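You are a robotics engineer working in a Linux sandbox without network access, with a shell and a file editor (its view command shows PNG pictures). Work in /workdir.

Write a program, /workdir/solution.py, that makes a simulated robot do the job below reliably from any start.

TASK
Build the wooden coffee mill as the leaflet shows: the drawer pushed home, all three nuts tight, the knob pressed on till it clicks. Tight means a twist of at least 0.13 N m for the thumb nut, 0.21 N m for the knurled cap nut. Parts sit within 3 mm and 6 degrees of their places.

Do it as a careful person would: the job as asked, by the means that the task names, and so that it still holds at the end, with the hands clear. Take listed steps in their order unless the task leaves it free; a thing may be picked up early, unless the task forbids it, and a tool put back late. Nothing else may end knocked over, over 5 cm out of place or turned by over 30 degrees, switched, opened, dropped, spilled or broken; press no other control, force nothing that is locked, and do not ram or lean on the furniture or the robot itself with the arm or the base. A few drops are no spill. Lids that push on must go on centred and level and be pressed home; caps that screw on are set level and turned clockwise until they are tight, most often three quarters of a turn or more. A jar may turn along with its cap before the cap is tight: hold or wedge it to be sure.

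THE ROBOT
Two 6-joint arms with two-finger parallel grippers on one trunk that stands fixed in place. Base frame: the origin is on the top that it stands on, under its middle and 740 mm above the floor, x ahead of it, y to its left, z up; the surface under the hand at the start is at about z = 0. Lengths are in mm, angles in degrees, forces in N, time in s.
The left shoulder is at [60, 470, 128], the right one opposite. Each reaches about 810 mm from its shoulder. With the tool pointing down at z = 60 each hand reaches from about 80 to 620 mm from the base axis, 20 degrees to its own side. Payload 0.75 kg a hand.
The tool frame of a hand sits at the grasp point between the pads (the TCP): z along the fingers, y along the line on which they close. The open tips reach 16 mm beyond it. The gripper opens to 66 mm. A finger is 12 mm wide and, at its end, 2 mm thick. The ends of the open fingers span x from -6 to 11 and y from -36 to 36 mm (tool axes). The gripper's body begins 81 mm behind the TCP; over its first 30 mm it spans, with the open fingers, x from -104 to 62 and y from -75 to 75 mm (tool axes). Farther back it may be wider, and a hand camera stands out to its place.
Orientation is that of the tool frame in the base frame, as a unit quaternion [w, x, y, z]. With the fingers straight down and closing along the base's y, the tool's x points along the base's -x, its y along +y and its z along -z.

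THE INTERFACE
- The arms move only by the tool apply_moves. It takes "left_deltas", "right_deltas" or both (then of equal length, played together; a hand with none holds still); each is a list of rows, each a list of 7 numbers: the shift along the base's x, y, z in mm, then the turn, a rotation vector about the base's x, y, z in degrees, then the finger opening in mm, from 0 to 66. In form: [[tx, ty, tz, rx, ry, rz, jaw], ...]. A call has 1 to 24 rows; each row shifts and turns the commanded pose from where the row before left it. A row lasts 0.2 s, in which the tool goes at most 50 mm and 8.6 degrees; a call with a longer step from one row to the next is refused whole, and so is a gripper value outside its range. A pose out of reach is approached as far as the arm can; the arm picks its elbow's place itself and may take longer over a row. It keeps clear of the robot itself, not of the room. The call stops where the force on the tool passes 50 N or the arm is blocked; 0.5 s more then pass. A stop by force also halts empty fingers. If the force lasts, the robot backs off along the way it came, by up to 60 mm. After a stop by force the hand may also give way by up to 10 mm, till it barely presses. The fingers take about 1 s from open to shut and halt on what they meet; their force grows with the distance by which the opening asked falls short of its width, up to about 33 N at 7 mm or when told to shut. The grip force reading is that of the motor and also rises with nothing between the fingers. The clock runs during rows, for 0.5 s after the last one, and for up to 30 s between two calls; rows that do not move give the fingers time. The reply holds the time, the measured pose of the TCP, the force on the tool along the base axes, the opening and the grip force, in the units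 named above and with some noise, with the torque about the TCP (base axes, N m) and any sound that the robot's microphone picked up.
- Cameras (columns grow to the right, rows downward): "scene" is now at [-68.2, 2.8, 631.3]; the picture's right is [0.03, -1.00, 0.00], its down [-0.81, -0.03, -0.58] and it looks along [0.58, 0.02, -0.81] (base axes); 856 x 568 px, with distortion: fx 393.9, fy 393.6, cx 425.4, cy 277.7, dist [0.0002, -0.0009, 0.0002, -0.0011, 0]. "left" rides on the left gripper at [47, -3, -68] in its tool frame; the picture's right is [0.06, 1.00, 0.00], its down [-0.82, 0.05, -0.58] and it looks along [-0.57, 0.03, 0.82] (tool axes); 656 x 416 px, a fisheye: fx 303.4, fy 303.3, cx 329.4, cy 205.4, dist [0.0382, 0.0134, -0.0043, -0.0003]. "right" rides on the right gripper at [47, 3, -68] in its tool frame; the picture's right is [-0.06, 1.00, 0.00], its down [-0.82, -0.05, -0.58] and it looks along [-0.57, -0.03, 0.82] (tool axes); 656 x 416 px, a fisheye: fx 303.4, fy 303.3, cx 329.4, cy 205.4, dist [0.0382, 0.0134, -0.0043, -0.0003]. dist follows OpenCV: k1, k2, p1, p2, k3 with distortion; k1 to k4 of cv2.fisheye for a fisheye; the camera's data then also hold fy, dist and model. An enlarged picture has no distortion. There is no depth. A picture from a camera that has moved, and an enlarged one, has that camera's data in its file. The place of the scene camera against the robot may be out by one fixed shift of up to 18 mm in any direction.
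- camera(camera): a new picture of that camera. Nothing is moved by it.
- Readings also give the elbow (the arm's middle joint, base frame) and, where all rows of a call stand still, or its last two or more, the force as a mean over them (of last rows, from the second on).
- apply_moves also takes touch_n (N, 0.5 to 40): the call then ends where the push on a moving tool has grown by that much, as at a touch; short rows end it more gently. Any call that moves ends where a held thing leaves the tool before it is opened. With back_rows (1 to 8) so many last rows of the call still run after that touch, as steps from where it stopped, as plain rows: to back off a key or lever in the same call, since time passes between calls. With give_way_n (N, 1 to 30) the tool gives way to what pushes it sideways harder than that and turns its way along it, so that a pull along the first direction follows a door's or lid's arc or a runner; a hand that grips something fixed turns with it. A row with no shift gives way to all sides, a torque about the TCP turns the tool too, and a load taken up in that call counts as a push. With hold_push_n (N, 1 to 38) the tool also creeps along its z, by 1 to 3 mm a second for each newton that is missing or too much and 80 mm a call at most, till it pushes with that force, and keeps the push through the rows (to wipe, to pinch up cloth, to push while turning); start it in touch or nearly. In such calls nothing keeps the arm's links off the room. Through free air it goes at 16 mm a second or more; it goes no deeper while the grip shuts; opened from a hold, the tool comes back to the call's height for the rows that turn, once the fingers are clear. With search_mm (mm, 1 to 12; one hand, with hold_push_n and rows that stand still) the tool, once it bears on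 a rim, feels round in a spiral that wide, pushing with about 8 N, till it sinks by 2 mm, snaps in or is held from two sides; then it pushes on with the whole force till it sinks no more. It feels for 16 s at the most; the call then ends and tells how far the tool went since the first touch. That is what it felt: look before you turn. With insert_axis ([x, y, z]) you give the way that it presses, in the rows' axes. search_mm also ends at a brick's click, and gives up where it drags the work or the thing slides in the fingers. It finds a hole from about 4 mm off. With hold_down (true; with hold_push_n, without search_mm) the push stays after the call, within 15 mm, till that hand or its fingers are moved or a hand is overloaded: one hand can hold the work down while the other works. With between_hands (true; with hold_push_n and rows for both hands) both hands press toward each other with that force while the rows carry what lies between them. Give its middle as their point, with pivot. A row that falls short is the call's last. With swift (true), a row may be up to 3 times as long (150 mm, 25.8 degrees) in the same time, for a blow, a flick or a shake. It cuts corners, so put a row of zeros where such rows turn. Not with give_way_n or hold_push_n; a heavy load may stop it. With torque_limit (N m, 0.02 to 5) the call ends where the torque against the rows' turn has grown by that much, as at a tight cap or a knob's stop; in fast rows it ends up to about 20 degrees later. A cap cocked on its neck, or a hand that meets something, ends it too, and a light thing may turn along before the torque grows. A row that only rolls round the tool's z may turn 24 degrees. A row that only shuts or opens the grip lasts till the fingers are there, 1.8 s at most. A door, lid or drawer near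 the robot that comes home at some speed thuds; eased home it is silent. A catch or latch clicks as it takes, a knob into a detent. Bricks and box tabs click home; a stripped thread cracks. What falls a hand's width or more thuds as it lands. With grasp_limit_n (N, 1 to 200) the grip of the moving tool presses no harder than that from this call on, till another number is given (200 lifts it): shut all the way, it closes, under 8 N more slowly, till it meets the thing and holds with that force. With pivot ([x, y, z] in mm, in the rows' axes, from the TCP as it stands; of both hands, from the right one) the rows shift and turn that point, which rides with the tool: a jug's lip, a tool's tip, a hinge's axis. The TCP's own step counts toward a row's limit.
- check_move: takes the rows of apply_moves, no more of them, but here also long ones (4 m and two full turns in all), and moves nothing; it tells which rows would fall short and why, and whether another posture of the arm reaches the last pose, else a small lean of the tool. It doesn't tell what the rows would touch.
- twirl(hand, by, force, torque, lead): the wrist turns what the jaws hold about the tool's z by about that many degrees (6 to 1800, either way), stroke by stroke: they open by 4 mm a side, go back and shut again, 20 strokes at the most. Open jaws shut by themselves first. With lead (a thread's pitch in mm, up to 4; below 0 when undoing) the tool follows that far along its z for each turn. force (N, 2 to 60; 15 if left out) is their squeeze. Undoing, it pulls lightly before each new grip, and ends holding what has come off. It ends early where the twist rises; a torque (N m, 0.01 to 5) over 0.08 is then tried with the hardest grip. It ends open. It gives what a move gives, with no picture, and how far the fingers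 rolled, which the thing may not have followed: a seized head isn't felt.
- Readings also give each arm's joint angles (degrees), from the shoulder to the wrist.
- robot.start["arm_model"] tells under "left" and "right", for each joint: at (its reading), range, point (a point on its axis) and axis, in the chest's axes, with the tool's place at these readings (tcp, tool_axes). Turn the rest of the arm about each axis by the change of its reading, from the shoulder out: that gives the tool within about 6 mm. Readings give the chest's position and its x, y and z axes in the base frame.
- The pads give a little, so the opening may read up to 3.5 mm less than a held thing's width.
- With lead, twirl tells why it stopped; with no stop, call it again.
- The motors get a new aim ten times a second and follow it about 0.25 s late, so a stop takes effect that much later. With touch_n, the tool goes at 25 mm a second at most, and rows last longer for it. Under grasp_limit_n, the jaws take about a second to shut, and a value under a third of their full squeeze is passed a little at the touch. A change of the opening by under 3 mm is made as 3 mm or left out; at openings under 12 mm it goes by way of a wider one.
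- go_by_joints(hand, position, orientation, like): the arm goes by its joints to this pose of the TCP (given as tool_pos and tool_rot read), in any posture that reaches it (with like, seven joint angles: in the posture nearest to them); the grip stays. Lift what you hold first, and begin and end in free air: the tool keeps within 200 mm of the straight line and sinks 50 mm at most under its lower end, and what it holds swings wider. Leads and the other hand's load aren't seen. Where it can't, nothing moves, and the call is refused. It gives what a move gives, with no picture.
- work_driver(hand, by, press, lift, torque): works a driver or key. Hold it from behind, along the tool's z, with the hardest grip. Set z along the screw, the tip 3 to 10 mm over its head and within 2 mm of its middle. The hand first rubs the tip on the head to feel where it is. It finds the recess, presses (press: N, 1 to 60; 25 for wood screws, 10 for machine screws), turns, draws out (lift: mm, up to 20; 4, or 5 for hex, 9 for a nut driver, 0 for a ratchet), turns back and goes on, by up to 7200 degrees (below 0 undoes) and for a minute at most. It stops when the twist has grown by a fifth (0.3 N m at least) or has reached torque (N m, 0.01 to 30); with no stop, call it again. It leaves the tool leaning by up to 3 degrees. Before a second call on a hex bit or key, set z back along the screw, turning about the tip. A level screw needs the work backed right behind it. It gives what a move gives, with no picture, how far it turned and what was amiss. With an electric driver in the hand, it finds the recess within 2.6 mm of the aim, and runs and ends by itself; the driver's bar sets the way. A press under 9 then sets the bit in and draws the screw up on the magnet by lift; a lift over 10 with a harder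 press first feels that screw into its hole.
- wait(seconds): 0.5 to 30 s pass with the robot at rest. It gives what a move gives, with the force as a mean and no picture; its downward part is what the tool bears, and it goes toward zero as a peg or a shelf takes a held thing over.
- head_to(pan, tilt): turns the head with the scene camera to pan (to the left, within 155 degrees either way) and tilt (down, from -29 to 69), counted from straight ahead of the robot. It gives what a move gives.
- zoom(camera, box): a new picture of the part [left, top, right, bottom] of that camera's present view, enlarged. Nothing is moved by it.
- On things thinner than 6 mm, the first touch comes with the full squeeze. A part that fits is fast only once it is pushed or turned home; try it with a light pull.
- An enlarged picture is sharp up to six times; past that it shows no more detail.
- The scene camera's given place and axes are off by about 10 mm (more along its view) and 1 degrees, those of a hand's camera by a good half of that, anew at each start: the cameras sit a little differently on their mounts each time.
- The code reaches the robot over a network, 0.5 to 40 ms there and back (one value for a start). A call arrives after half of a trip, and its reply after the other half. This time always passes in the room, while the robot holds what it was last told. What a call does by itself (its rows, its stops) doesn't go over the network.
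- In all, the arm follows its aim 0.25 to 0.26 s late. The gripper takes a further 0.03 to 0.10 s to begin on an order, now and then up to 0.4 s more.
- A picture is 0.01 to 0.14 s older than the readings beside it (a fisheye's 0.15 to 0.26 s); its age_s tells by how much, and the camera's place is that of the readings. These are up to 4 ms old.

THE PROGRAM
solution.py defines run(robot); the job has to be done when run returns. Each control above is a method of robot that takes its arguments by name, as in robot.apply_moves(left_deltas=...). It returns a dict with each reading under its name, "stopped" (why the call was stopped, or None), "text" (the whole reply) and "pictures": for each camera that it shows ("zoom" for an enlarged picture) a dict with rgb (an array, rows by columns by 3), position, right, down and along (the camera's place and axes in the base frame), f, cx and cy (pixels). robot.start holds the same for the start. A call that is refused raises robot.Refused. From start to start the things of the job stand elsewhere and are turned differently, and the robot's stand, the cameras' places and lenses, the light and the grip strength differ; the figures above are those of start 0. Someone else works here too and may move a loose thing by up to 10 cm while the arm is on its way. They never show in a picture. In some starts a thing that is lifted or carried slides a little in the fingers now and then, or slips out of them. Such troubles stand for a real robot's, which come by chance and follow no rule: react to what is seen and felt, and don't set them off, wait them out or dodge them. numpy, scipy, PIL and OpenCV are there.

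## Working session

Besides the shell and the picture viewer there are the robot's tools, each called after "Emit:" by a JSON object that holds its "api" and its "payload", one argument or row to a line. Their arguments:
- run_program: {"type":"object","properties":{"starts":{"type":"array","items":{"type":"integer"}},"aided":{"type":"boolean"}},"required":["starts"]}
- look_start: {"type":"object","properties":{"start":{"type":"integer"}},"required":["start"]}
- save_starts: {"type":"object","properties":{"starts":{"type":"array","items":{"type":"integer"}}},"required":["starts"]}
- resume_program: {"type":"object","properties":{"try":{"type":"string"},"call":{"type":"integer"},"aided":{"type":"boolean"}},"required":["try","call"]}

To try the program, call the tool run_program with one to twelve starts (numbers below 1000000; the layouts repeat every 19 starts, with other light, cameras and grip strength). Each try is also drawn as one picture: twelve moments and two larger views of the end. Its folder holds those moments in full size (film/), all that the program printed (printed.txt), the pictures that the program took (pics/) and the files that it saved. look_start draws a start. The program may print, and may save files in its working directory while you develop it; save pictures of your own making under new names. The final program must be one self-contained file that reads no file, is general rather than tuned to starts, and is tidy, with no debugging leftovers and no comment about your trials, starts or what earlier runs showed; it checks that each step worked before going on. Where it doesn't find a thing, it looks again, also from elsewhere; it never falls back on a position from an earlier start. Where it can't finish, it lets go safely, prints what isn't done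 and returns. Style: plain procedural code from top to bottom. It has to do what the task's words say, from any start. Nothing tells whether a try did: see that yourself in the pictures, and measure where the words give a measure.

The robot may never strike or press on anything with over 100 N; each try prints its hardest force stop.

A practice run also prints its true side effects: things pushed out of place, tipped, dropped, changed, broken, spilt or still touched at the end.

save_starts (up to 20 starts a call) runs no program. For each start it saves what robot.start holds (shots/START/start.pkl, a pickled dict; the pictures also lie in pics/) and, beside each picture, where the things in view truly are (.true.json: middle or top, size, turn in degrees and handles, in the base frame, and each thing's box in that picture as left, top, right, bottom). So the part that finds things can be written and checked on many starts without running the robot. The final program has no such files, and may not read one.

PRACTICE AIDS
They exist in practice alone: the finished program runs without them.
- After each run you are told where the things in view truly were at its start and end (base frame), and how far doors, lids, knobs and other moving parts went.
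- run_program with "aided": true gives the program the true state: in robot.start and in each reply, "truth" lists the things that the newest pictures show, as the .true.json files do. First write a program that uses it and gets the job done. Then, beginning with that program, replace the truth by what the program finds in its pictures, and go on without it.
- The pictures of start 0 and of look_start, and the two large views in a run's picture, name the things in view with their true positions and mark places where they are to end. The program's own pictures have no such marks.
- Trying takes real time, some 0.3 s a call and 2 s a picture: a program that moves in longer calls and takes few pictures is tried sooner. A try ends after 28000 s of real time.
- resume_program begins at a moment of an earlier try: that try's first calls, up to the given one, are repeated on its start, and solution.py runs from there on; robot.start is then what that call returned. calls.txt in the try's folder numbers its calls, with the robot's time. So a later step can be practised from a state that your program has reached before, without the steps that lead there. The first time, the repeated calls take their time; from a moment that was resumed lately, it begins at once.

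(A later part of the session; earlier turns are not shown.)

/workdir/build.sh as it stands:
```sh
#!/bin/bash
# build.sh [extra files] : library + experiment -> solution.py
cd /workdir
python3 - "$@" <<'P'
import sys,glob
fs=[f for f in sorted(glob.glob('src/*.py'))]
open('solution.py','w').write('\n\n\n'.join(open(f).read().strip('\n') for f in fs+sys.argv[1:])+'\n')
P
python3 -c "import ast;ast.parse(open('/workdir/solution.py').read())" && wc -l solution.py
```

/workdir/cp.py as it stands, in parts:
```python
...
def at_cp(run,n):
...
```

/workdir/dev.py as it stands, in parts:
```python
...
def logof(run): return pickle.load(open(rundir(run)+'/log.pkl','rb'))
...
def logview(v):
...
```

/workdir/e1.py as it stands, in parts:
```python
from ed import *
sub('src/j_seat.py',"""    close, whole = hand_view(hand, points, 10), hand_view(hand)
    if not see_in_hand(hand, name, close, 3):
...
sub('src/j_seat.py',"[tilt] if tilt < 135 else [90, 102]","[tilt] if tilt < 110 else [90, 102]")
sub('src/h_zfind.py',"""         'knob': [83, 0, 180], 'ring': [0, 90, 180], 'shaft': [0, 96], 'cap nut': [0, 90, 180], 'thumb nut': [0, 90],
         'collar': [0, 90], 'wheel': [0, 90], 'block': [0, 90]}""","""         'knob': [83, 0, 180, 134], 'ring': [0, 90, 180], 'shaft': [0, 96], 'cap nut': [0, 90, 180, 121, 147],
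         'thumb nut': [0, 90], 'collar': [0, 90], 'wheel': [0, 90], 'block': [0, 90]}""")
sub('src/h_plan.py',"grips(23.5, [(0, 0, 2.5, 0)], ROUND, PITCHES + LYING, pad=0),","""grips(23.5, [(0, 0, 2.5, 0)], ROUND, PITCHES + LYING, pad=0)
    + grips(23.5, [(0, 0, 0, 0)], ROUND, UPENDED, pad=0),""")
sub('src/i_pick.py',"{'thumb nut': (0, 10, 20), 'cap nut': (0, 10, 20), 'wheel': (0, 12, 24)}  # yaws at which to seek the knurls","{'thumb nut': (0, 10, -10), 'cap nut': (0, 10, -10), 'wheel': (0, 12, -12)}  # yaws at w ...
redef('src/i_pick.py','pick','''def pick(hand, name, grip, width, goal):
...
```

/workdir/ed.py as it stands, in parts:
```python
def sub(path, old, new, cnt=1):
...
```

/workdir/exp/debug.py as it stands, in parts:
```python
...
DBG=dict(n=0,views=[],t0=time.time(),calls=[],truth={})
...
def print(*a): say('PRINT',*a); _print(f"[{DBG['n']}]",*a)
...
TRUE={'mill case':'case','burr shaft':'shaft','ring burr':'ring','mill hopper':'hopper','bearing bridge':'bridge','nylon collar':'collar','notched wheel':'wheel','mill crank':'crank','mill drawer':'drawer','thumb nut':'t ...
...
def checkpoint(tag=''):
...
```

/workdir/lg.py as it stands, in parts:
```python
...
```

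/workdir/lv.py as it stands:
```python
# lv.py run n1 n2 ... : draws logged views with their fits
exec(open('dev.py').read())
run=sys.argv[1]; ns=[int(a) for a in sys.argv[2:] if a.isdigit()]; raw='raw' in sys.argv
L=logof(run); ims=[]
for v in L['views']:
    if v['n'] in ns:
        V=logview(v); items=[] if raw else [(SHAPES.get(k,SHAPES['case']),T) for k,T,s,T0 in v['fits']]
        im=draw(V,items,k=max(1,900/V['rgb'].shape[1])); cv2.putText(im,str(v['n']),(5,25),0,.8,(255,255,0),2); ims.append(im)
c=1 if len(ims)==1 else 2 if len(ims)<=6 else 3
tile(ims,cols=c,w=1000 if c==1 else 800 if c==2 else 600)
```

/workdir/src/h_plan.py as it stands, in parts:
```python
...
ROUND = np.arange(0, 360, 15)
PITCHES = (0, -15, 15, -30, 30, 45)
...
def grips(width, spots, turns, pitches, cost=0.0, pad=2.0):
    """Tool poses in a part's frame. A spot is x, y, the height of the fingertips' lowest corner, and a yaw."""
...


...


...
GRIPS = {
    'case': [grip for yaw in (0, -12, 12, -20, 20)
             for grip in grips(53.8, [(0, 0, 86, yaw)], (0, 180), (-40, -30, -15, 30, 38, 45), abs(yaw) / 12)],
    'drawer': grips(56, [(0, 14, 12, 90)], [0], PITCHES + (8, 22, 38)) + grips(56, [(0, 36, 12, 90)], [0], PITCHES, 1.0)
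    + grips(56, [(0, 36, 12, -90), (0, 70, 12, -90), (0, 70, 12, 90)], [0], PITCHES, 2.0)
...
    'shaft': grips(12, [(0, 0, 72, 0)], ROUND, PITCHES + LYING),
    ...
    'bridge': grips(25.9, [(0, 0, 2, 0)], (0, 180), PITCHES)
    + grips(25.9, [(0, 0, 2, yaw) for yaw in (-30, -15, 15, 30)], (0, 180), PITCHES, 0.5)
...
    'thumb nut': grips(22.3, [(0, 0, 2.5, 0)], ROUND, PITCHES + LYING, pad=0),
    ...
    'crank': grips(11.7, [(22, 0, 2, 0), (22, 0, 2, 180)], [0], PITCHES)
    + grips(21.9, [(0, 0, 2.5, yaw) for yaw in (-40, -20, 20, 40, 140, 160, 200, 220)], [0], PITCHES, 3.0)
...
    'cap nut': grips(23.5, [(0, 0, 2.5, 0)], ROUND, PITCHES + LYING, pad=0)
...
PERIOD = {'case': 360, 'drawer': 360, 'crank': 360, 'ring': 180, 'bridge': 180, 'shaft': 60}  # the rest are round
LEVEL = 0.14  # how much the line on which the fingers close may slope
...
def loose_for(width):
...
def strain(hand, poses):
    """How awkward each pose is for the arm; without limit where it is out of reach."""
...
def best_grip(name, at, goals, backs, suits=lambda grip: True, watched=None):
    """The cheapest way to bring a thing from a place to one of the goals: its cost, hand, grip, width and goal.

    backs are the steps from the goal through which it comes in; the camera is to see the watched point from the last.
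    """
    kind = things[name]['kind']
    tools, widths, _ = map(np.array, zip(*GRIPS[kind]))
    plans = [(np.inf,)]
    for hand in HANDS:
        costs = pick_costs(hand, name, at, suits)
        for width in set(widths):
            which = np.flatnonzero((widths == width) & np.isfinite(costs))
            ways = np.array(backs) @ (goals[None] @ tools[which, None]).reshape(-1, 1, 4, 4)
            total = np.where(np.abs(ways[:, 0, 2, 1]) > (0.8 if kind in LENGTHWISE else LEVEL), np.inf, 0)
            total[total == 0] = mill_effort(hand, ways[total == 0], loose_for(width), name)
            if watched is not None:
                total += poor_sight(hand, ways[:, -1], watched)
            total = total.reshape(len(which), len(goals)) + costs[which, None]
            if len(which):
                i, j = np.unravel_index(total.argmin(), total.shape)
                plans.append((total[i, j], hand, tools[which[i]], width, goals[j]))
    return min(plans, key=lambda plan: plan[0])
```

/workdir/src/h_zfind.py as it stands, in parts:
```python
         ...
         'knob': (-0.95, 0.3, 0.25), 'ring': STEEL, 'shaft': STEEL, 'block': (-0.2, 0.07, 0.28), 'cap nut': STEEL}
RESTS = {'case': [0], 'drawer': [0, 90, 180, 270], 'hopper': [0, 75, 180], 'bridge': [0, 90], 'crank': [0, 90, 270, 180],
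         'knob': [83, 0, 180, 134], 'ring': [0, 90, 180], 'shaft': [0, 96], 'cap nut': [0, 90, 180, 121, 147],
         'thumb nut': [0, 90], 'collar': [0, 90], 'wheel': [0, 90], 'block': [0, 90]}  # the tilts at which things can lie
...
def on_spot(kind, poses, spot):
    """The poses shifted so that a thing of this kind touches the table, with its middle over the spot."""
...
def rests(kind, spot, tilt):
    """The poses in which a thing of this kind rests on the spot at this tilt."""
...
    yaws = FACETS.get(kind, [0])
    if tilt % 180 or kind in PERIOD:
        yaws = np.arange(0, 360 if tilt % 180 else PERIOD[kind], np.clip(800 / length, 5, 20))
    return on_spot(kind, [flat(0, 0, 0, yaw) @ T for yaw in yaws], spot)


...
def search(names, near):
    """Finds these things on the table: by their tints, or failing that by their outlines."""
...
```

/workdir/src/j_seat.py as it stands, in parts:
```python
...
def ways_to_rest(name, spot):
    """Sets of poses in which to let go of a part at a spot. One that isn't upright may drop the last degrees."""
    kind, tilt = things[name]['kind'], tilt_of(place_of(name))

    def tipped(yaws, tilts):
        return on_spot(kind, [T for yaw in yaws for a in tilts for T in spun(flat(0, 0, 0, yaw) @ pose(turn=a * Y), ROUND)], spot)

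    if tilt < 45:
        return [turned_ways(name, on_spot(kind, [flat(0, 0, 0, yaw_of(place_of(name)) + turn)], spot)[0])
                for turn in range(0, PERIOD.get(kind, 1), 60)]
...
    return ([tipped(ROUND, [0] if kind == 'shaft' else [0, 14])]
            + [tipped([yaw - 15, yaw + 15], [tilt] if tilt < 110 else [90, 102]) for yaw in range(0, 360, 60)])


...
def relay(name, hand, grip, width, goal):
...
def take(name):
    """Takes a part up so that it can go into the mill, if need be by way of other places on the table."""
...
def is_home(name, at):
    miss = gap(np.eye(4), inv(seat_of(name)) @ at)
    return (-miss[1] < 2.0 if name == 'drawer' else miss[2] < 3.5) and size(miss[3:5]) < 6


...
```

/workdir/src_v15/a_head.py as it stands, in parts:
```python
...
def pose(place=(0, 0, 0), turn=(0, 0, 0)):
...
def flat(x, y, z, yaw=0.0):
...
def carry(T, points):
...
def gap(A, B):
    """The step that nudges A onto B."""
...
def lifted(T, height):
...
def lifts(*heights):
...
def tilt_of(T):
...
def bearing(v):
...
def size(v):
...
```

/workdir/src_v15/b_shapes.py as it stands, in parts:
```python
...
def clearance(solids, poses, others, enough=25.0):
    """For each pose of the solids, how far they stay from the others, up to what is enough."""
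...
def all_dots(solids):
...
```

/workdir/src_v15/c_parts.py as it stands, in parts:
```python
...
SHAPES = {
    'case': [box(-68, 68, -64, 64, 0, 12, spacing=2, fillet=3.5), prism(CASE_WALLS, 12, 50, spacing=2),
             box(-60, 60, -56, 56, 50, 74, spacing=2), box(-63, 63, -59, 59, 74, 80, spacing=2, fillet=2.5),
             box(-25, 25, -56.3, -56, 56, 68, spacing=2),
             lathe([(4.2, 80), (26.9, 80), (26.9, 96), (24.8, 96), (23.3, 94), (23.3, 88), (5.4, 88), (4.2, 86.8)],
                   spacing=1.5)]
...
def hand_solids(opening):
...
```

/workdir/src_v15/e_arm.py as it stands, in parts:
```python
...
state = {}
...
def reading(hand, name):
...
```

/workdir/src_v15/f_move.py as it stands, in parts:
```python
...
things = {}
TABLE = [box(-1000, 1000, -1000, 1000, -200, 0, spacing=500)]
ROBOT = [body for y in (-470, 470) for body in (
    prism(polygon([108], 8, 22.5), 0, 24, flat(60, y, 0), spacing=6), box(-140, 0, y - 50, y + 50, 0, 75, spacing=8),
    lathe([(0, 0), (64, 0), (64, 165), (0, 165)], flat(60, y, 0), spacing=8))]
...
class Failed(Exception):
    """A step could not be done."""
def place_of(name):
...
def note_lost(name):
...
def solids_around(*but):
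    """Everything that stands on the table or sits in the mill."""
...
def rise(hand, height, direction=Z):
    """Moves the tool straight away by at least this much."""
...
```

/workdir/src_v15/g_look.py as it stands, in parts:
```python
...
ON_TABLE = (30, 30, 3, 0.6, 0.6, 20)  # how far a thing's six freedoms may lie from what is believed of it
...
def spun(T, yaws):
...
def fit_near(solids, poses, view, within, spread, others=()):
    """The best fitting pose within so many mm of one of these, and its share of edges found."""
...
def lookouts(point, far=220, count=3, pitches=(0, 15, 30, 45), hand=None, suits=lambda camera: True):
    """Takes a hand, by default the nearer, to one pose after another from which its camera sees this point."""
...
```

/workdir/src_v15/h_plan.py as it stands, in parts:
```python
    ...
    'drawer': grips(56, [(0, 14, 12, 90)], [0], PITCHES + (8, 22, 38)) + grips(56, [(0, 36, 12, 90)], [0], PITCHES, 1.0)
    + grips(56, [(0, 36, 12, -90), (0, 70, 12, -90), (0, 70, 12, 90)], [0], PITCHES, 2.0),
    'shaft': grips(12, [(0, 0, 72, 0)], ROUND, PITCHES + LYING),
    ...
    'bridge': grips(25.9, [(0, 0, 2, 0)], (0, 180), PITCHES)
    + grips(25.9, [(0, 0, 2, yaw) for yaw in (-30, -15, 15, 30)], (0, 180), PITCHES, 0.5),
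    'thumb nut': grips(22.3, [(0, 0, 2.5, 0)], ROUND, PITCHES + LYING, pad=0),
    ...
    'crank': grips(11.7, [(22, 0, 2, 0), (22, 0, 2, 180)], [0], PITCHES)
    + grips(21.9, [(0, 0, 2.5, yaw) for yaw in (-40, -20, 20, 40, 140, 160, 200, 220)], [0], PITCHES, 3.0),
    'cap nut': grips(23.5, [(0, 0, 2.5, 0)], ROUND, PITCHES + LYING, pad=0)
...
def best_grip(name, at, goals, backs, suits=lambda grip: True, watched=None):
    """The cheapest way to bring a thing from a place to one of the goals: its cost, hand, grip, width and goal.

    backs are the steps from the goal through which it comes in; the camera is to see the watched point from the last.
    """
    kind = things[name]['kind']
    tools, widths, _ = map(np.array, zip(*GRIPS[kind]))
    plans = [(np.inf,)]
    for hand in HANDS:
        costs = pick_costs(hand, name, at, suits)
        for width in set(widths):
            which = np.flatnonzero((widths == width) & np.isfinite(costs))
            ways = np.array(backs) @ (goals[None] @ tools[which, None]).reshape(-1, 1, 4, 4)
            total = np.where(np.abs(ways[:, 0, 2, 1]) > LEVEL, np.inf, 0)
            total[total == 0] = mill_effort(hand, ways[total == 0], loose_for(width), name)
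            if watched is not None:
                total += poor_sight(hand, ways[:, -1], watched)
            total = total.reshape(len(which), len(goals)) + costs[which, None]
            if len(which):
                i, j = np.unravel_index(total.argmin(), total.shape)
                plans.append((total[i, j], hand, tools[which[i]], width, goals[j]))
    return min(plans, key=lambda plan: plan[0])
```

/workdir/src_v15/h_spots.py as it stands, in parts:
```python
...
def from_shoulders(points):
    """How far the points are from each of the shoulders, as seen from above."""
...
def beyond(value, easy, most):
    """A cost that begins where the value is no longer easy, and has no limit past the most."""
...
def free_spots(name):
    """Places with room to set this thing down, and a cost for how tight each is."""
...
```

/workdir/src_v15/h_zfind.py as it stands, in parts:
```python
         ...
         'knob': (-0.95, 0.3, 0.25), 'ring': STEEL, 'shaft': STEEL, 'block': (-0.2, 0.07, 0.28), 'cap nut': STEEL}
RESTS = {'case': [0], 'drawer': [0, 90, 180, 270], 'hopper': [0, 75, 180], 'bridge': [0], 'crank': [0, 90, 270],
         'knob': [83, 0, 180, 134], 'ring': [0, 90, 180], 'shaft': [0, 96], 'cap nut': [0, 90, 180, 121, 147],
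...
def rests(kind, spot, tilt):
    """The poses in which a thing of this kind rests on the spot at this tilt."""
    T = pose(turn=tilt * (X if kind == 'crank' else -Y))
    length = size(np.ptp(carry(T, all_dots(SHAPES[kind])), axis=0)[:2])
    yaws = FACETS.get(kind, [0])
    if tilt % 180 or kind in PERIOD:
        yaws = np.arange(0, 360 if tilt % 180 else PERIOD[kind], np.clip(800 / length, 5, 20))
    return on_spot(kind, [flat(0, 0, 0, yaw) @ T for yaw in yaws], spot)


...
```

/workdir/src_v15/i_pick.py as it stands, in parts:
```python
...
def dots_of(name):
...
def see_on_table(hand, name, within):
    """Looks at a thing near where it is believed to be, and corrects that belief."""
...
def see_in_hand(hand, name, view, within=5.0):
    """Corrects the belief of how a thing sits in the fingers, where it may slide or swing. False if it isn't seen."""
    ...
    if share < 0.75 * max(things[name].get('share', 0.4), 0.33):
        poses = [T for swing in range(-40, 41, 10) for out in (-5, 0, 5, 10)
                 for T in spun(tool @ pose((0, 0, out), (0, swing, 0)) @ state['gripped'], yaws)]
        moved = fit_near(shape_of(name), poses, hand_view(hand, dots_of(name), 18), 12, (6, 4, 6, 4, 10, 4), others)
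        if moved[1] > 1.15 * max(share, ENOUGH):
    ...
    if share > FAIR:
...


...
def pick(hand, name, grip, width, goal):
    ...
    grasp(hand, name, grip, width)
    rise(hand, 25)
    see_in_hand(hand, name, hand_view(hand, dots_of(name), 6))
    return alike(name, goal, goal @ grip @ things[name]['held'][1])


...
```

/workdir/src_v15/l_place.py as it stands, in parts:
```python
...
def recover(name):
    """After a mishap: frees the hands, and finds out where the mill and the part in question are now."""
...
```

```bash
cd /workdir && cat > e2.py <<'E'
from ed import *
sub('src/h_plan.py',"""

GRIPS = {""",'''

def fallen(axis, rolls, width, point, low):
    """Grips at a point of a long part, for when it has rolled over about its length by one of these angles."""
    return [(pose(point, roll * axis) @ T, width, cost) for roll in rolls
            for T, _, cost in grips(width, [(0, 0, low, bearing(axis))], (0, 180), PITCHES)]


LENGTHWISE = {'drawer': Y, 'bridge': X, 'crank': X}
GRIPS = {''')
sub('src/h_plan.py',"(0, 70, 12, 90)], [0], PITCHES, 2.0),","(0, 70, 12, 90)], [0], PITCHES, 2.0)\n    + fallen(Y, (90, -90), 36.2, (0, 36, 18.1), 17),")
sub('src/h_plan.py',"(0, 180), PITCHES, 0.5),","(0, 180), PITCHES, 0.5)\n    + fallen(X, (90, -90), 9.7, (22, 0, 4.9), -1) + fallen(X, (90, -90), 9.7, (-22, 0, 4.9), -1),")
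sub('src/h_plan.py',"[0], PITCHES, 3.0),","[0], PITCHES, 3.0)\n    + fallen(X, (90, -90), 8.4, (36, 0, 4.7), -1) + fallen(X, [180], 11.7, (36, 0, 4.7), -3),")
sub('src/h_plan.py',"np.abs(ways[:, 0, 2, 1]) > LEVEL, np.inf, 0)","np.abs(ways[:, 0, 2, 1]) > (0.8 if kind in LENGTHWISE else LEVEL), np.inf, 0)")
sub('src/h_zfind.py',"'bridge': [0], 'crank': [0, 90, 270],","'bridge': [0, 90], 'crank': [0, 90, 270, 180],")
sub('src/h_zfind.py',"""    T = pose(turn=tilt * (X if kind == 'crank' else -Y))
    length = size(np.ptp(carry(T, all_dots(SHAPES[kind])), axis=0)[:2])
""","""    T, dots = pose(turn=tilt * LENGTHWISE.get(kind, -Y)), all_dots(SHAPES[kind])
    if tilt and kind in ('bridge', 'crank'):
        T = max((pose(turn=slope * Y) @ T for slope in range(-9, 10)), key=lambda at: carry(at, dots - dots.mean(0))[:, 2].min())
    length = size(np.ptp(carry(T, dots), axis=0)[:2])
""")
sub('src/j_seat.py',"""                for turn in range(0, PERIOD.get(kind, 1), 60)]
""","""                for turn in range(0, PERIOD.get(kind, 1), 60)]
    if kind in LENGTHWISE:
        return [on_spot(kind, [flat(0, 0, 0, yaw) @ place_of(name) @ pose(turn=roll * LENGTHWISE[kind]) for yaw in ROUND], spot)
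                for roll in (-47, 47)]
""")
E
python3 e2.py; grep -n "^def roll\|^def bearing" -A3 src/*.py; cat > an44.py <<'E'
exec(open('cp.py').read())
run='41_70'; L=logof(run); logof=lambda r:L
at_cp(run,373)
for k in ('bridge','crank'):
    for t in RESTS[k]: T=rests(k,np.zeros(3),t)[0]; print(k,t,round(tilt_of(T),1),T[:3,0],T[:3,3])
for v in L['views']:
    if 374<v['n']<480 and any(f[0]=='bridge' for f in v['fits']):
        things.clear(); things.update(copy.deepcopy(v['things']))
        V=dict(logview(v),keen=state['keen'].get(v['hand'],1))
        if v['hand']=='scene': V['screens']=[]
        f=max(v['fits'],key=lambda f:f[2]); spot=f[1][:3,3]
        if f[2]<0.1: continue
        r=[fit_near(SHAPES['bridge'],rests('bridge',spot,t),V,44,ON_TABLE,solids_around('bridge')+ROBOT) for t in (0,90)]
        print(v['n'],v['hand'],spot,[round(s,2) for _,s in r],r[1][0][:3,3],round(tilt_of(r[1][0]),1),flush=True)
E
python3 an44.py
```

```text
src/a_head.py:82:def bearing(v):
src/a_head.py-83-    return np.degrees(np.arctan2(v[1], v[0]))
src/a_head.py-84-
src/a_head.py-85-
--
src/e_arm.py:172:def roll(hand, angle, step=23.5, **options):
src/e_arm.py-173-    """Turns the last joint alone; clockwise as seen from behind the hand."""
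src/e_arm.py-174-    count = int(abs(angle) / step) + 1
src/e_arm.py-175-    return play(hand, [np.r_[0, 0, 0, state['command'][hand][:3, 2] * angle / count]] * count + [STILL], **options)
--
src/k_nuts.py:10:def roll_to(hand, angle, **options):
src/k_nuts.py-11-    return roll(hand, angle - angles_now(hand)[5], **options)
src/k_nuts.py-12-
src/k_nuts.py-13-
--
src/k_nuts.py:66:def roll_back(hand, name):
src/k_nuts.py-67-    """Rolls the open fingers back round the nut, after a look that they are still centred on it."""
src/k_nuts.py-68-    see_nut(hand, name)
src/k_nuts.py-69-    centre_on(hand, name, 2.5)
bridge 0 0.0 [1. 0. 0.] [ 0.02 -0.03  0.  ]
bridge 90 90.0 [1.   0.   0.02] [ 0.01  5.05 12.87]
crank 0 0.0 [1. 0. 0.] [-39.48   0.03   0.  ]
crank 90 90.0 [ 1.    0.   -0.02] [-39.48  12.6   11.3 ]
crank 270 90.0 [ 1.    0.   -0.02] [-39.47 -12.6   11.27]
crank 180 172.0 [0.99 0.   0.14] [-39.67  -0.03  14.59]
383 scene [163.96  -9.14   0.6 ] [np.float64(0.11), np.float64(0.54)] [164.05  -2.93  10.36] 89.9
386 right [164.48  -2.35  -2.1 ] [np.float64(0.17), np.float64(0.6)] [162.95  -2.9   11.67] 90.1
388 right [154.79  -7.24  -3.01] [np.float64(0.07), np.float64(0.51)] [173.29 -10.21  10.73] 88.9
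397 scene [578.12 542.11  -0.86] [np.float64(0.09), np.float64(0.05)] [659.38 601.33  12.88] 90.1
405 right [165.11  -2.18  -3.9 ] [np.float64(0.16), np.float64(0.63)] [162.56  -3.09  11.65] 90.0
411 right [446.25 528.66  -2.31] [np.float64(0.1), np.float64(0.05)] [429.61 528.67  16.65] 90.0
412 right [162.31  -6.24  -1.16] [np.float64(0.12), np.float64(0.56)] [162.54  -2.41  11.56] 90.0
415 right [161.36   0.55  -3.01] [np.float64(0.17), np.float64(0.62)] [163.15  -2.71  12.04] 90.1
420 left [158.58  -9.18  -4.6 ] [np.float64(0.09), np.float64(0.46)] [162.67  -2.93  12.27] 90.2
428 right [164.89  -2.13  -3.25] [np.float64(0.15), np.float64(0.62)] [162.83  -2.81  11.55] 90.1
440 right [161.5   -0.32  -4.01] [np.float64(0.15), np.float64(0.63)] [162.88  -3.31  11.1 ] 90.0
452 right [442.81 527.04  -3.41] [np.float64(0.07), np.float64(0.05)] [426.22 529.94  14.51] 90.0
453 right [160.8   -6.61  -0.36] [np.float64(0.12), np.float64(0.56)] [162.18  -2.97  11.42] 89.9
456 right [161.06   0.41  -3.01] [np.float64(0.16), np.float64(0.63)] [162.72  -2.85  12.2 ] 90.0
467 right [168.18   7.28   0.51] [np.float64(0.15), np.float64(0.53)] [162.28  -3.3   11.4 ] 89.9
468 right [580.58 490.35   5.31] [np.float64(0.17), np.float64(0.23)] [625.4  463.5   24.14] 90.0
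472 left [157.1  -14.79  -5.47] [np.float64(0.19), np.float64(0.52)] [157.56 -11.69  12.43] 90.3
```

```bash
cd /workdir && python3 lg.py 41_79 258 300 | cut -c1-130; python3 lv.py 41_79 273 274 276 277 278 279
```

```text
[258] move right 19 cmd [24 -21 1.5] got [18.1 -18.2 13.7] at [244 -78 111] F [1.4 .5 4.6] gap 0.0
[259] move right 3 cmd [0 0 0] got [.1 .5 -1.6] at [244 -77 110] F [-1.7 -.8 2.2] gap 65.9
[261] fit mix share 0.30 moved [.2 2.2 -.5 .1 -.1 .1] 0.6s
[261] SEAT drawer 0.34 [.1 .8 -0 .3 -.1 -.5]
[261] CHECKPOINT drawer resume at 259 499.3
[261] ===== shaft 0.576018556896355 left pitch 15.0
[262] move right 20 cmd [71 -394 117] got [76 -393 119] at [320 -470 229] F [8.2 -.7 2.2] gap 65.9
[263] move left 17 cmd [91 -446 -76] got [84 -446 -83] at [405 24 148] F [-11.8 13.1 -3.3] gap 25.9
[264] fit shaft share 0.29 moved [-.2 .1 .4 -.1 -.1 0] 1.1s
[265] move left 3 cmd [3 -1.6 -28] got [4.3 -4.6 -23] at [410 19.3 125] F [2.6 -2.3 3.9] gap 25.9
[266] fit shaft share 0.28 moved [.3 -.2 .3 -.1 -.1 .3] 0.5s
[267] move left 5 cmd [1.6 -2.8 -11.6] got [1.9 -2.1 -12.5] at [412 17.2 113] F [2.6 -2.6 4.5] gap 25.9
[268] move left 5 cmd [1.5 -3.5 -11.4] got [.6 -2.1 -13.1] at [412 15.2 99] F [-4.7 5.7 1.8] gap 25.9
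[269] move left 5 cmd [5.3 -5.2 -.3] got [3.2 -5 -3.8] at [415 10.2 96] F [-10.7 13.3 -2.1] gap 25.9
[270] move left 4 cmd [-3.4 4.3 -9.3] got [-1 1.5 -5] at [414 11.7 91] F [3.8 -3.7 3.6] gap 25.9
[271] move left 3 cmd [0 0 0] got [-0 .1 -.5] at [414 11.8 90] F [-5 5.6 .9] gap 11.1 {'grasp_limit_n': 200}
[272] move left 5 cmd [1.5 -1.2 51] got [-.4 .6 31] at [414 12.4 121] F [-2.2 1.5 -7.8] gap 4.9
[273] fit shaft share 0.03 moved [-.2 -.1 -1.7 -.4 .4 0] 1.2s
[274] fit shaft share 0.17 moved [3.9 -1.4 2.2 -.1 -3.4 -1] 1.3s
[275] move left 17 cmd [-208 38 69] got [-203 36 81] at [211 49 203] F [5.2 -14.1 1.7] gap 4.6
[276] fit shaft share 0.08 moved [-.6 1.1 .1 .6 .7 .1] 0.4s
[277] fit shaft share 0.19 moved [1.1 -1.8 -8.6 1.7 .4 .1] 1.5s
[277] PRINT Trying again, as the shaft does not sit in the fingers as it should.
[277] CHECKPOINT failed resume at 275 531.8
[278] fit shaft share 0.10 moved [-.8 1.9 -6.4 -.7 -.2 .2] 0.3s
[279] fit shaft share 0.22 moved [.3 .2 -6.2 1.9 .5 .1] 1.6s
[280] move left 3 cmd [0 0 0] got [.3 .2 -.3] at [212 49 202] F [-.4 -.3 1] gap 14.6
[281] move left 4 cmd [-26 73 16.2] got [-25 72 22] at [187 121 225] F [4.2 -8.9 2] gap 14.6
[282] move left 3 cmd [0 0 0] got [.3 .1 -0] at [187 121 225] F [.8 -3.1 2] gap 65.9
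[283] fit mix share 0.27 moved [1 .3 -1.2 .3 -.2 .1] 4.2s
[283] fit mix share 0.27 moved [1 .3 -1.2 .4 -.1 .1] 3.6s
[284] move left 5 cmd [4.2 -7.6 29] got [2.1 -7 30] at [189 114 254] F [3.2 -8.8 4.5] gap 65.9
[286] fit mix share 0.29 moved [-.8 .4 .5 .2 0 -0] 0.5s
[286] SEAT shaft 0.33 [-0 -.1 .1 -.1 .2 .6]
[287] move left 3 cmd [.5 .8 1.4] got [.3 .9 1.6] at [190 115 256] F [3.2 -8.4 4.1] gap 65.9
[289] fit mix share 0.33 moved [-.4 .2 -.2 .2 -0 -0] 0.5s
[289] SEAT shaft 0.32 [0 -0 .3 -.1 .3 2.1]
[289] CHECKPOINT shaft resume at 287 550.2
[290] move left 11 cmd [68 216 -176] got [68 218 -172] at [258 333 84] F [1.7 -1.4 3.9] gap 65.9
[291] fit ring share 0.38 moved [.2 -.1 -.1 .4 -.2 -4.2] 0.4s
[291] lugs 66.0 0.7
[293] move left 26 cmd [-171 -86 67] got [-167 -87 66] at [91 246 150] F [.6 .3 -6.6] gap 65.9
[294] fit ring share 0.38 moved [0 1.3 .7 -.6 0 -.6] 0.4s
[294] lugs 0.0 1.5
[294] ===== ring 4.3335874554069775 left pitch 15.0
[295] move left 12 cmd [162 67 -68] got [158 69 -65] at [249 315 85] F [1.2 -.3 5.1] gap 59.9
[296] fit ring share 0.47 moved [.3 -.3 -.8 -0 -0 1.1] 0.7s
[296] lugs 0.0 2.4
[297] move left 4 cmd [-6.5 -8 -38] got [-5.8 -8.2 -38] at [243 307 47] F [1.7 .1 4.5] gap 59.9
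[298] fit ring share 0.45 moved [.8 .1 .2 .1 .1 -0] 0.4s
[298] lugs 0.0 2.0
[299] move left 5 cmd [-1.6 -2 -11.7] got [-1.9 -1.6 -10.7] at [241 306 36] F [1.8 1.2 4.9] gap 59.9
[300] move left 5 cmd [-.8 -1.9 -7.2] got [0 -2.3 -6.8] at [241 303 29] F [2.8 -.3 5.1] gap 59.9
```

View /workdir/m.png

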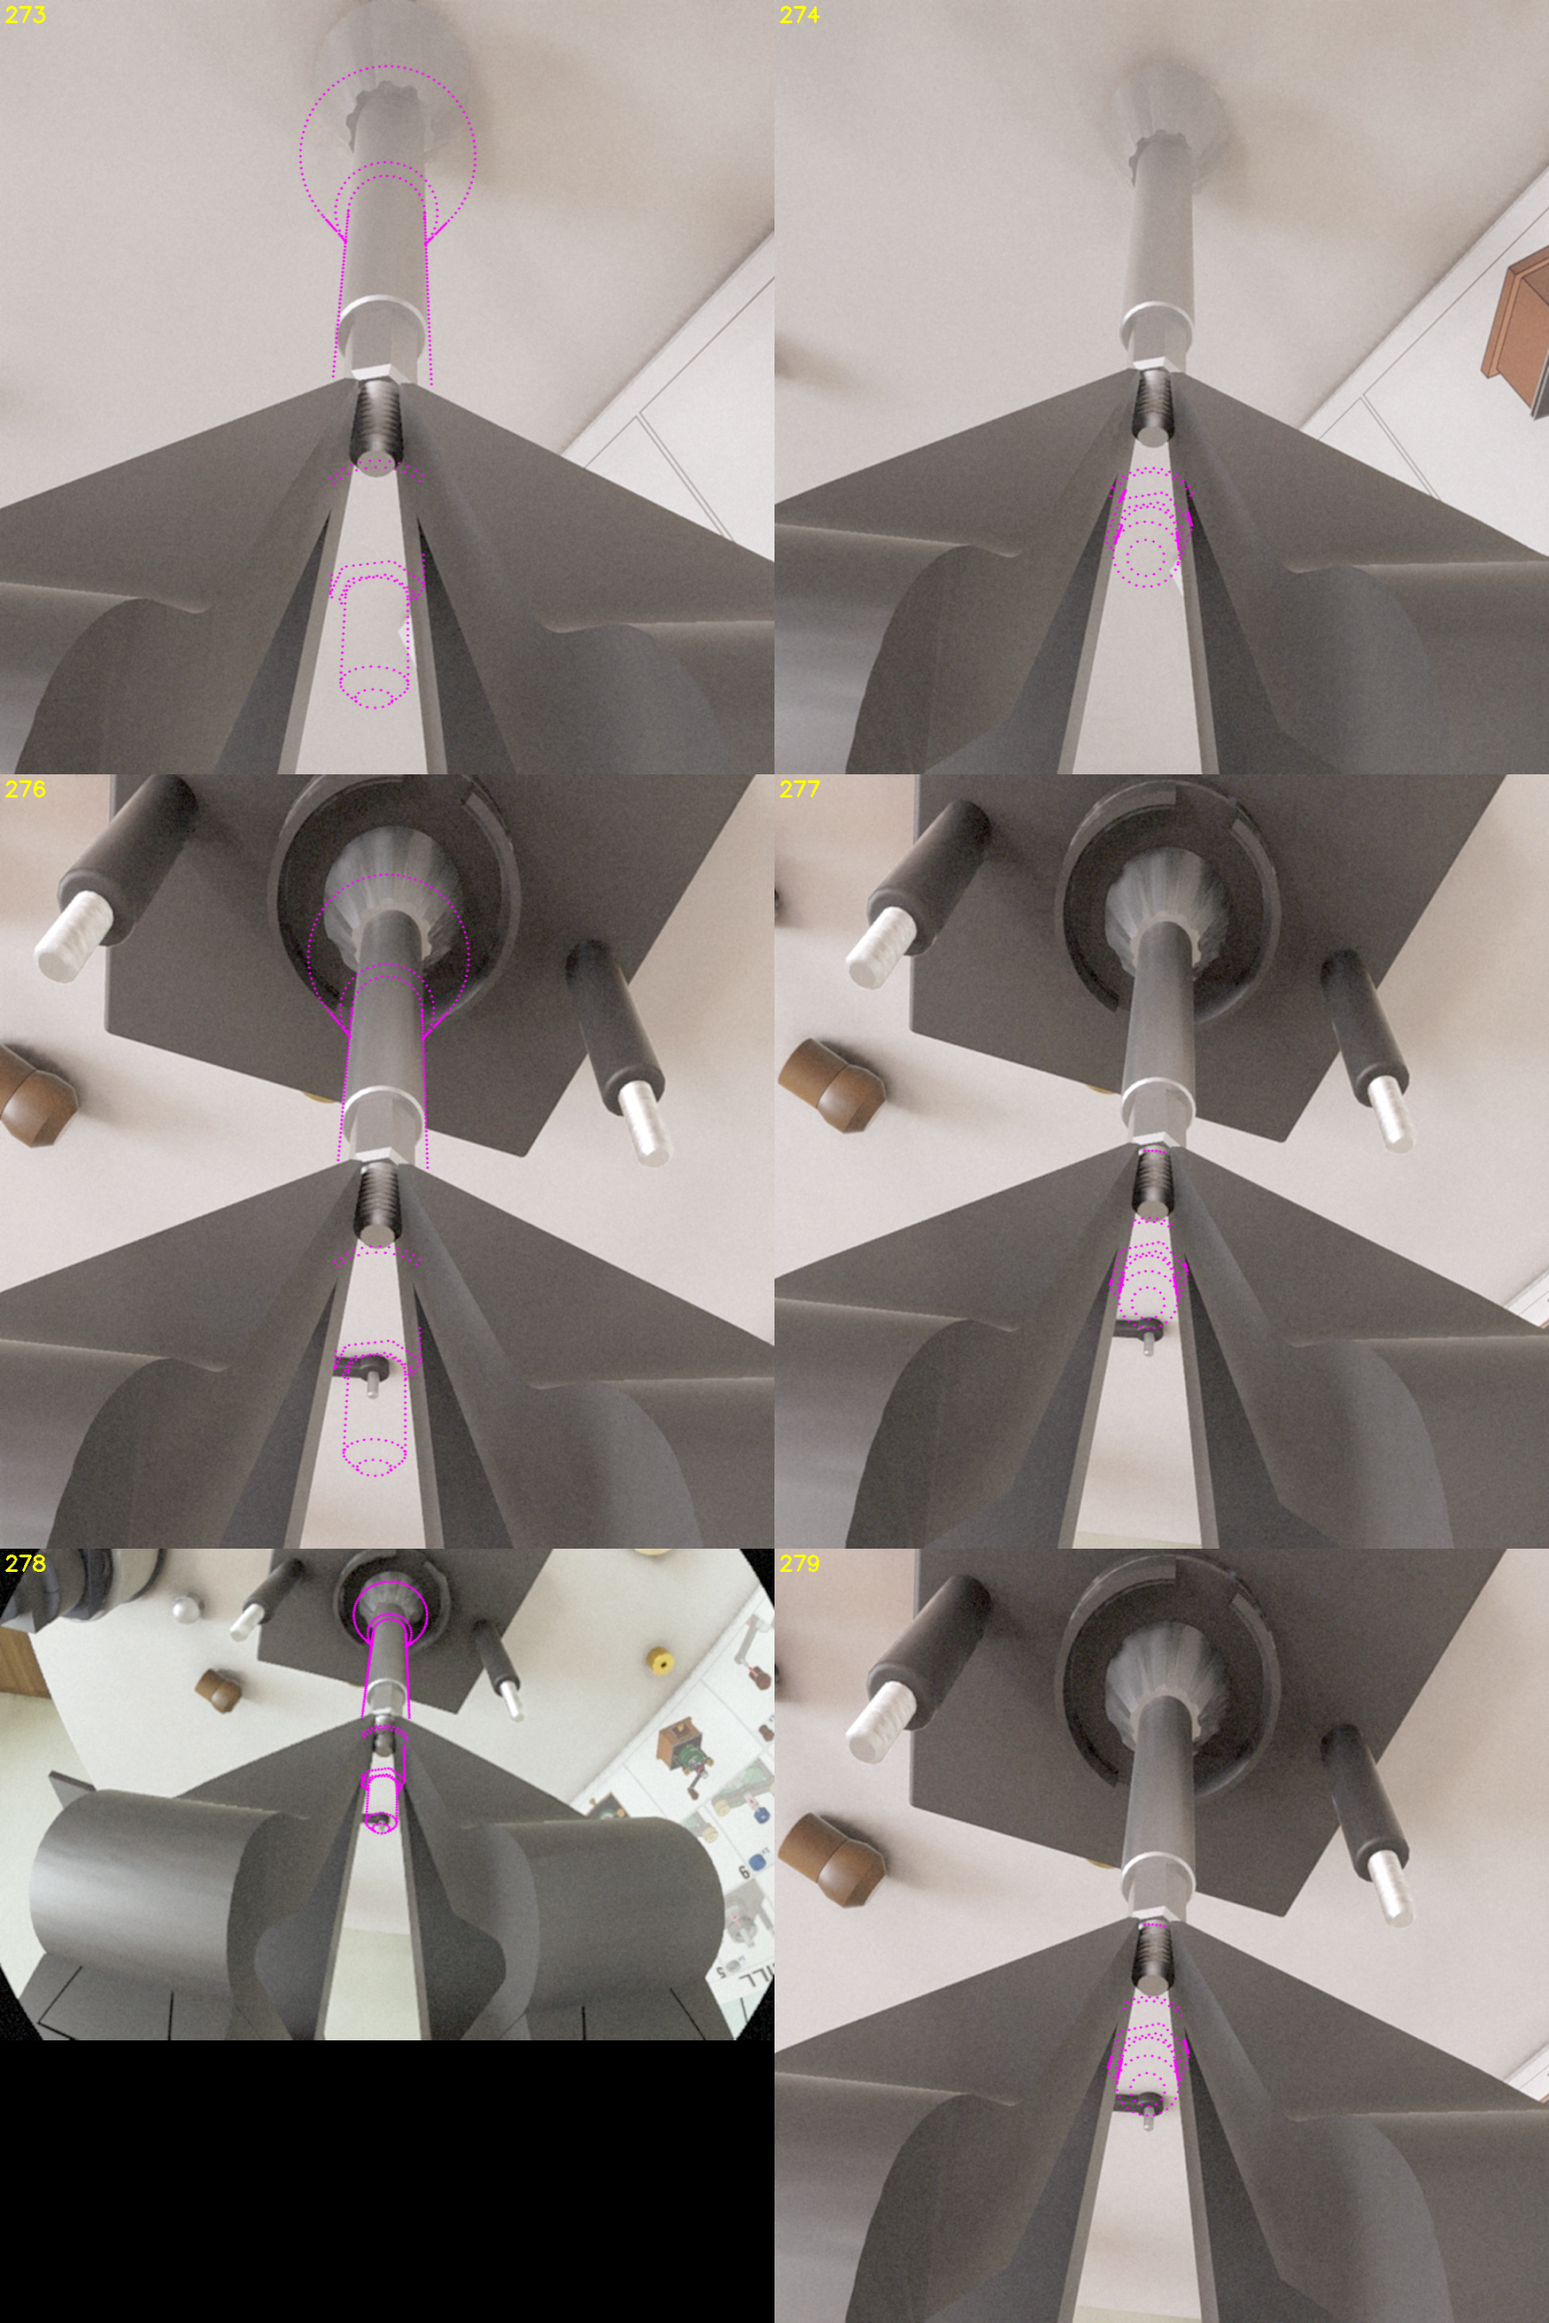

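```bash
cd /workdir && cat > e3.py <<'E'
from ed import *
sub('src/i_pick.py',"""        poses = [T for swing in range(-40, 41, 10) for out in (-5, 0, 5, 10)
""","""        poses = [T for swing in range(-40, 41, 10) for out in range(-5, 36 if name == 'shaft' else 11, 5)
""")
sub('src/i_pick.py',"""    rise(hand, 25)
    see_in_hand(hand, name, hand_view(hand, dots_of(name), 6))
""","""    firm = reading(hand, 'finger_gap')
    rise(hand, 25)
    if not see_in_hand(hand, name, hand_view(hand, dots_of(name), 6)) and reading(hand, 'finger_gap') < firm - 1.5:
        raise Failed(f'the {name} slipped in the fingers')
""")
sub('src/j_seat.py',"miss[2] < 3.5) and","miss[2] < (7 if name == 'knob' else 3.5)) and")
sub('src/h_plan.py',"def fallen(axis, rolls,","def fallen(axis, angles,")
sub('src/h_plan.py',"roll * axis) @ T, width, cost) for roll in rolls","angle * axis) @ T, width, cost) for angle in angles")
sub('src/j_seat.py',"""pose(turn=roll * LENGTHWISE[kind]) for yaw in ROUND], spot)
                for roll in""","""pose(turn=lean * LENGTHWISE[kind]) for yaw in ROUND], spot)
                for lean in""")
E
python3 e3.py; cat > an45.py <<'E'
exec(open('cp.py').read())
run='41_79'; L=logof(run); logof=lambda r:L
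at_cp(run,277); V={v['n']:v for v in L['views']}
for n in (273,276,278):
    things.clear(); things.update(copy.deepcopy(V[n]['things']))
    state['reading']=[c[3] for c in L['calls'] if c[0]<=n and 'left_tool_pos' in c[3]][-1]
    a,b=[dict(logview(V[k]),keen=state['keen']['left']) for k in (n,n+1)]
    hand_view=lambda *x:b; t=time.time()
    print(n,see_in_hand('left','shaft',a),things['shaft'].get('share'),gap(state['gripped'],things['shaft']['held'][1]),time.time()-t)
E
python3 an45.py
```

```text
273 True 0.25512996368184515 [ 9.35  0.09 29.78  0.08  0.64 -0.12] 1.533158540725708
276 True 0.37518187419452104 [ 7.49  0.53 27.95 -0.32 -0.9  -0.57] 1.489915370941162
278 True 0.3662212244311729 [ 7.45  0.53 27.88 -0.32 -0.95 -0.53] 1.5157630443572998
```

```bash
cd /workdir && cat > exp/odd.py <<'E'
class Done(Exception): pass
def plan_for(name, at): return (0.0,0,0,0,0) if tilt_of(at)<5 else (np.inf,)
_pick=pick
def pick(hand,*a):
    if hand==0: raise Done
    return _pick(hand,*a)
def true_tilt(name):
    k=things[name]['kind']; return [(t['tilt'],t['centre']) for t in DBG['truths'] if TRUE[t['name']]==k]
def upset(name,a):
    kind,at=things[name]['kind'],place_of(name)
    spots,c=free_spots(name); far=from_shoulders(spots); g=from_shoulders(at[:3,3]).argmin()
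    c=c+np.linalg.norm(spots-at[:3,3],axis=1)/400+beyond(far[g],400,560)+beyond(-far.min(0),-300,-200); plans=[]
    for _ in range(4):
        spot=spots[c.argmin()]; c[np.linalg.norm(spots-spot,axis=1)<60]=np.inf
        if kind in LENGTHWISE:
            cost,*p=best_grip(name,at,on_spot(kind,[flat(0,0,0,y)@at@pose(turn=np.sign(a)*50*LENGTHWISE[kind]) for y in ROUND],spot),lifts(10,30,60))
            if p:
                p[-1]=lifted(on_spot(kind,[p[-1]@pose(turn=(a-np.sign(a)*50)*LENGTHWISE[kind])],spot)[0],0)
                while clearance(hand_solids(loose_for(p[2])),(p[-1]@p[1])[None],solids_around(name)+TABLE)[0]<5: p[-1]=lifted(p[-1],2)
                if not np.isfinite(strain(p[0],(p[-1]@p[1])[None])[0]): cost=np.inf
        else: cost,*p=best_grip(name,at,on_spot(kind,[T for y in ROUND[::2] for T in spun(flat(0,0,0,y)@pose(turn=a*Y),ROUND)],spot),lifts(3,30,60))
        plans.append((cost,*p))
    cost,*p=min(plans,key=lambda p:p[0])
    if cost==np.inf: raise Failed('no upset')
    relay(name,*p); note_lost(name); state['done']=[]; search([name],things[name]['near']*[1,1,0])
    print('UPSET',name,a,'seen',round(tilt_of(place_of(name))),true_tilt(name))
def build():
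    k=int(abs(state['robot'].start['left_tool_pos'][0]))%3
    tests=[[('bridge',[72]),('crank',[72]),('cap nut',[90,121]),('knob',[134]),('drawer',[66]),('crank',[72,70])],
           [('crank',[-72]),('bridge',[-72]),('knob',[134]),('cap nut',[90,147]),('drawer',[-66]),('crank',[-72,-70])],
           [('crank',[72,70]),('drawer',[66]),('cap nut',[90,178]),('knob',[175]),('bridge',[72]),('crank',[-72])]][k]
    for name,angles in tests:
        try:
            for a in angles: upset(name,a)
        except Failed as e: print('upset failed',name,e); state['handled']=name; recover(name)
        for attempt in range(4):
            try:
                if attempt: recover(name)
                try: take(name)
                except Done:
                    for hand in lookouts(place_of(name)[:3,3],200,1): see_on_table(hand,name,20)
                    print('RIGHTED',name,true_tilt(name)); break
            except Failed as e: print('again',e); checkpoint('failed')
E
./build.sh exp/debug.py exp/full.py exp/odd.py && python3 chk.py
```

```text
2778 solution.py
unused ['finger_solids', 'finger_screen', 'Image', 'begin', 'restore', 'again']
```

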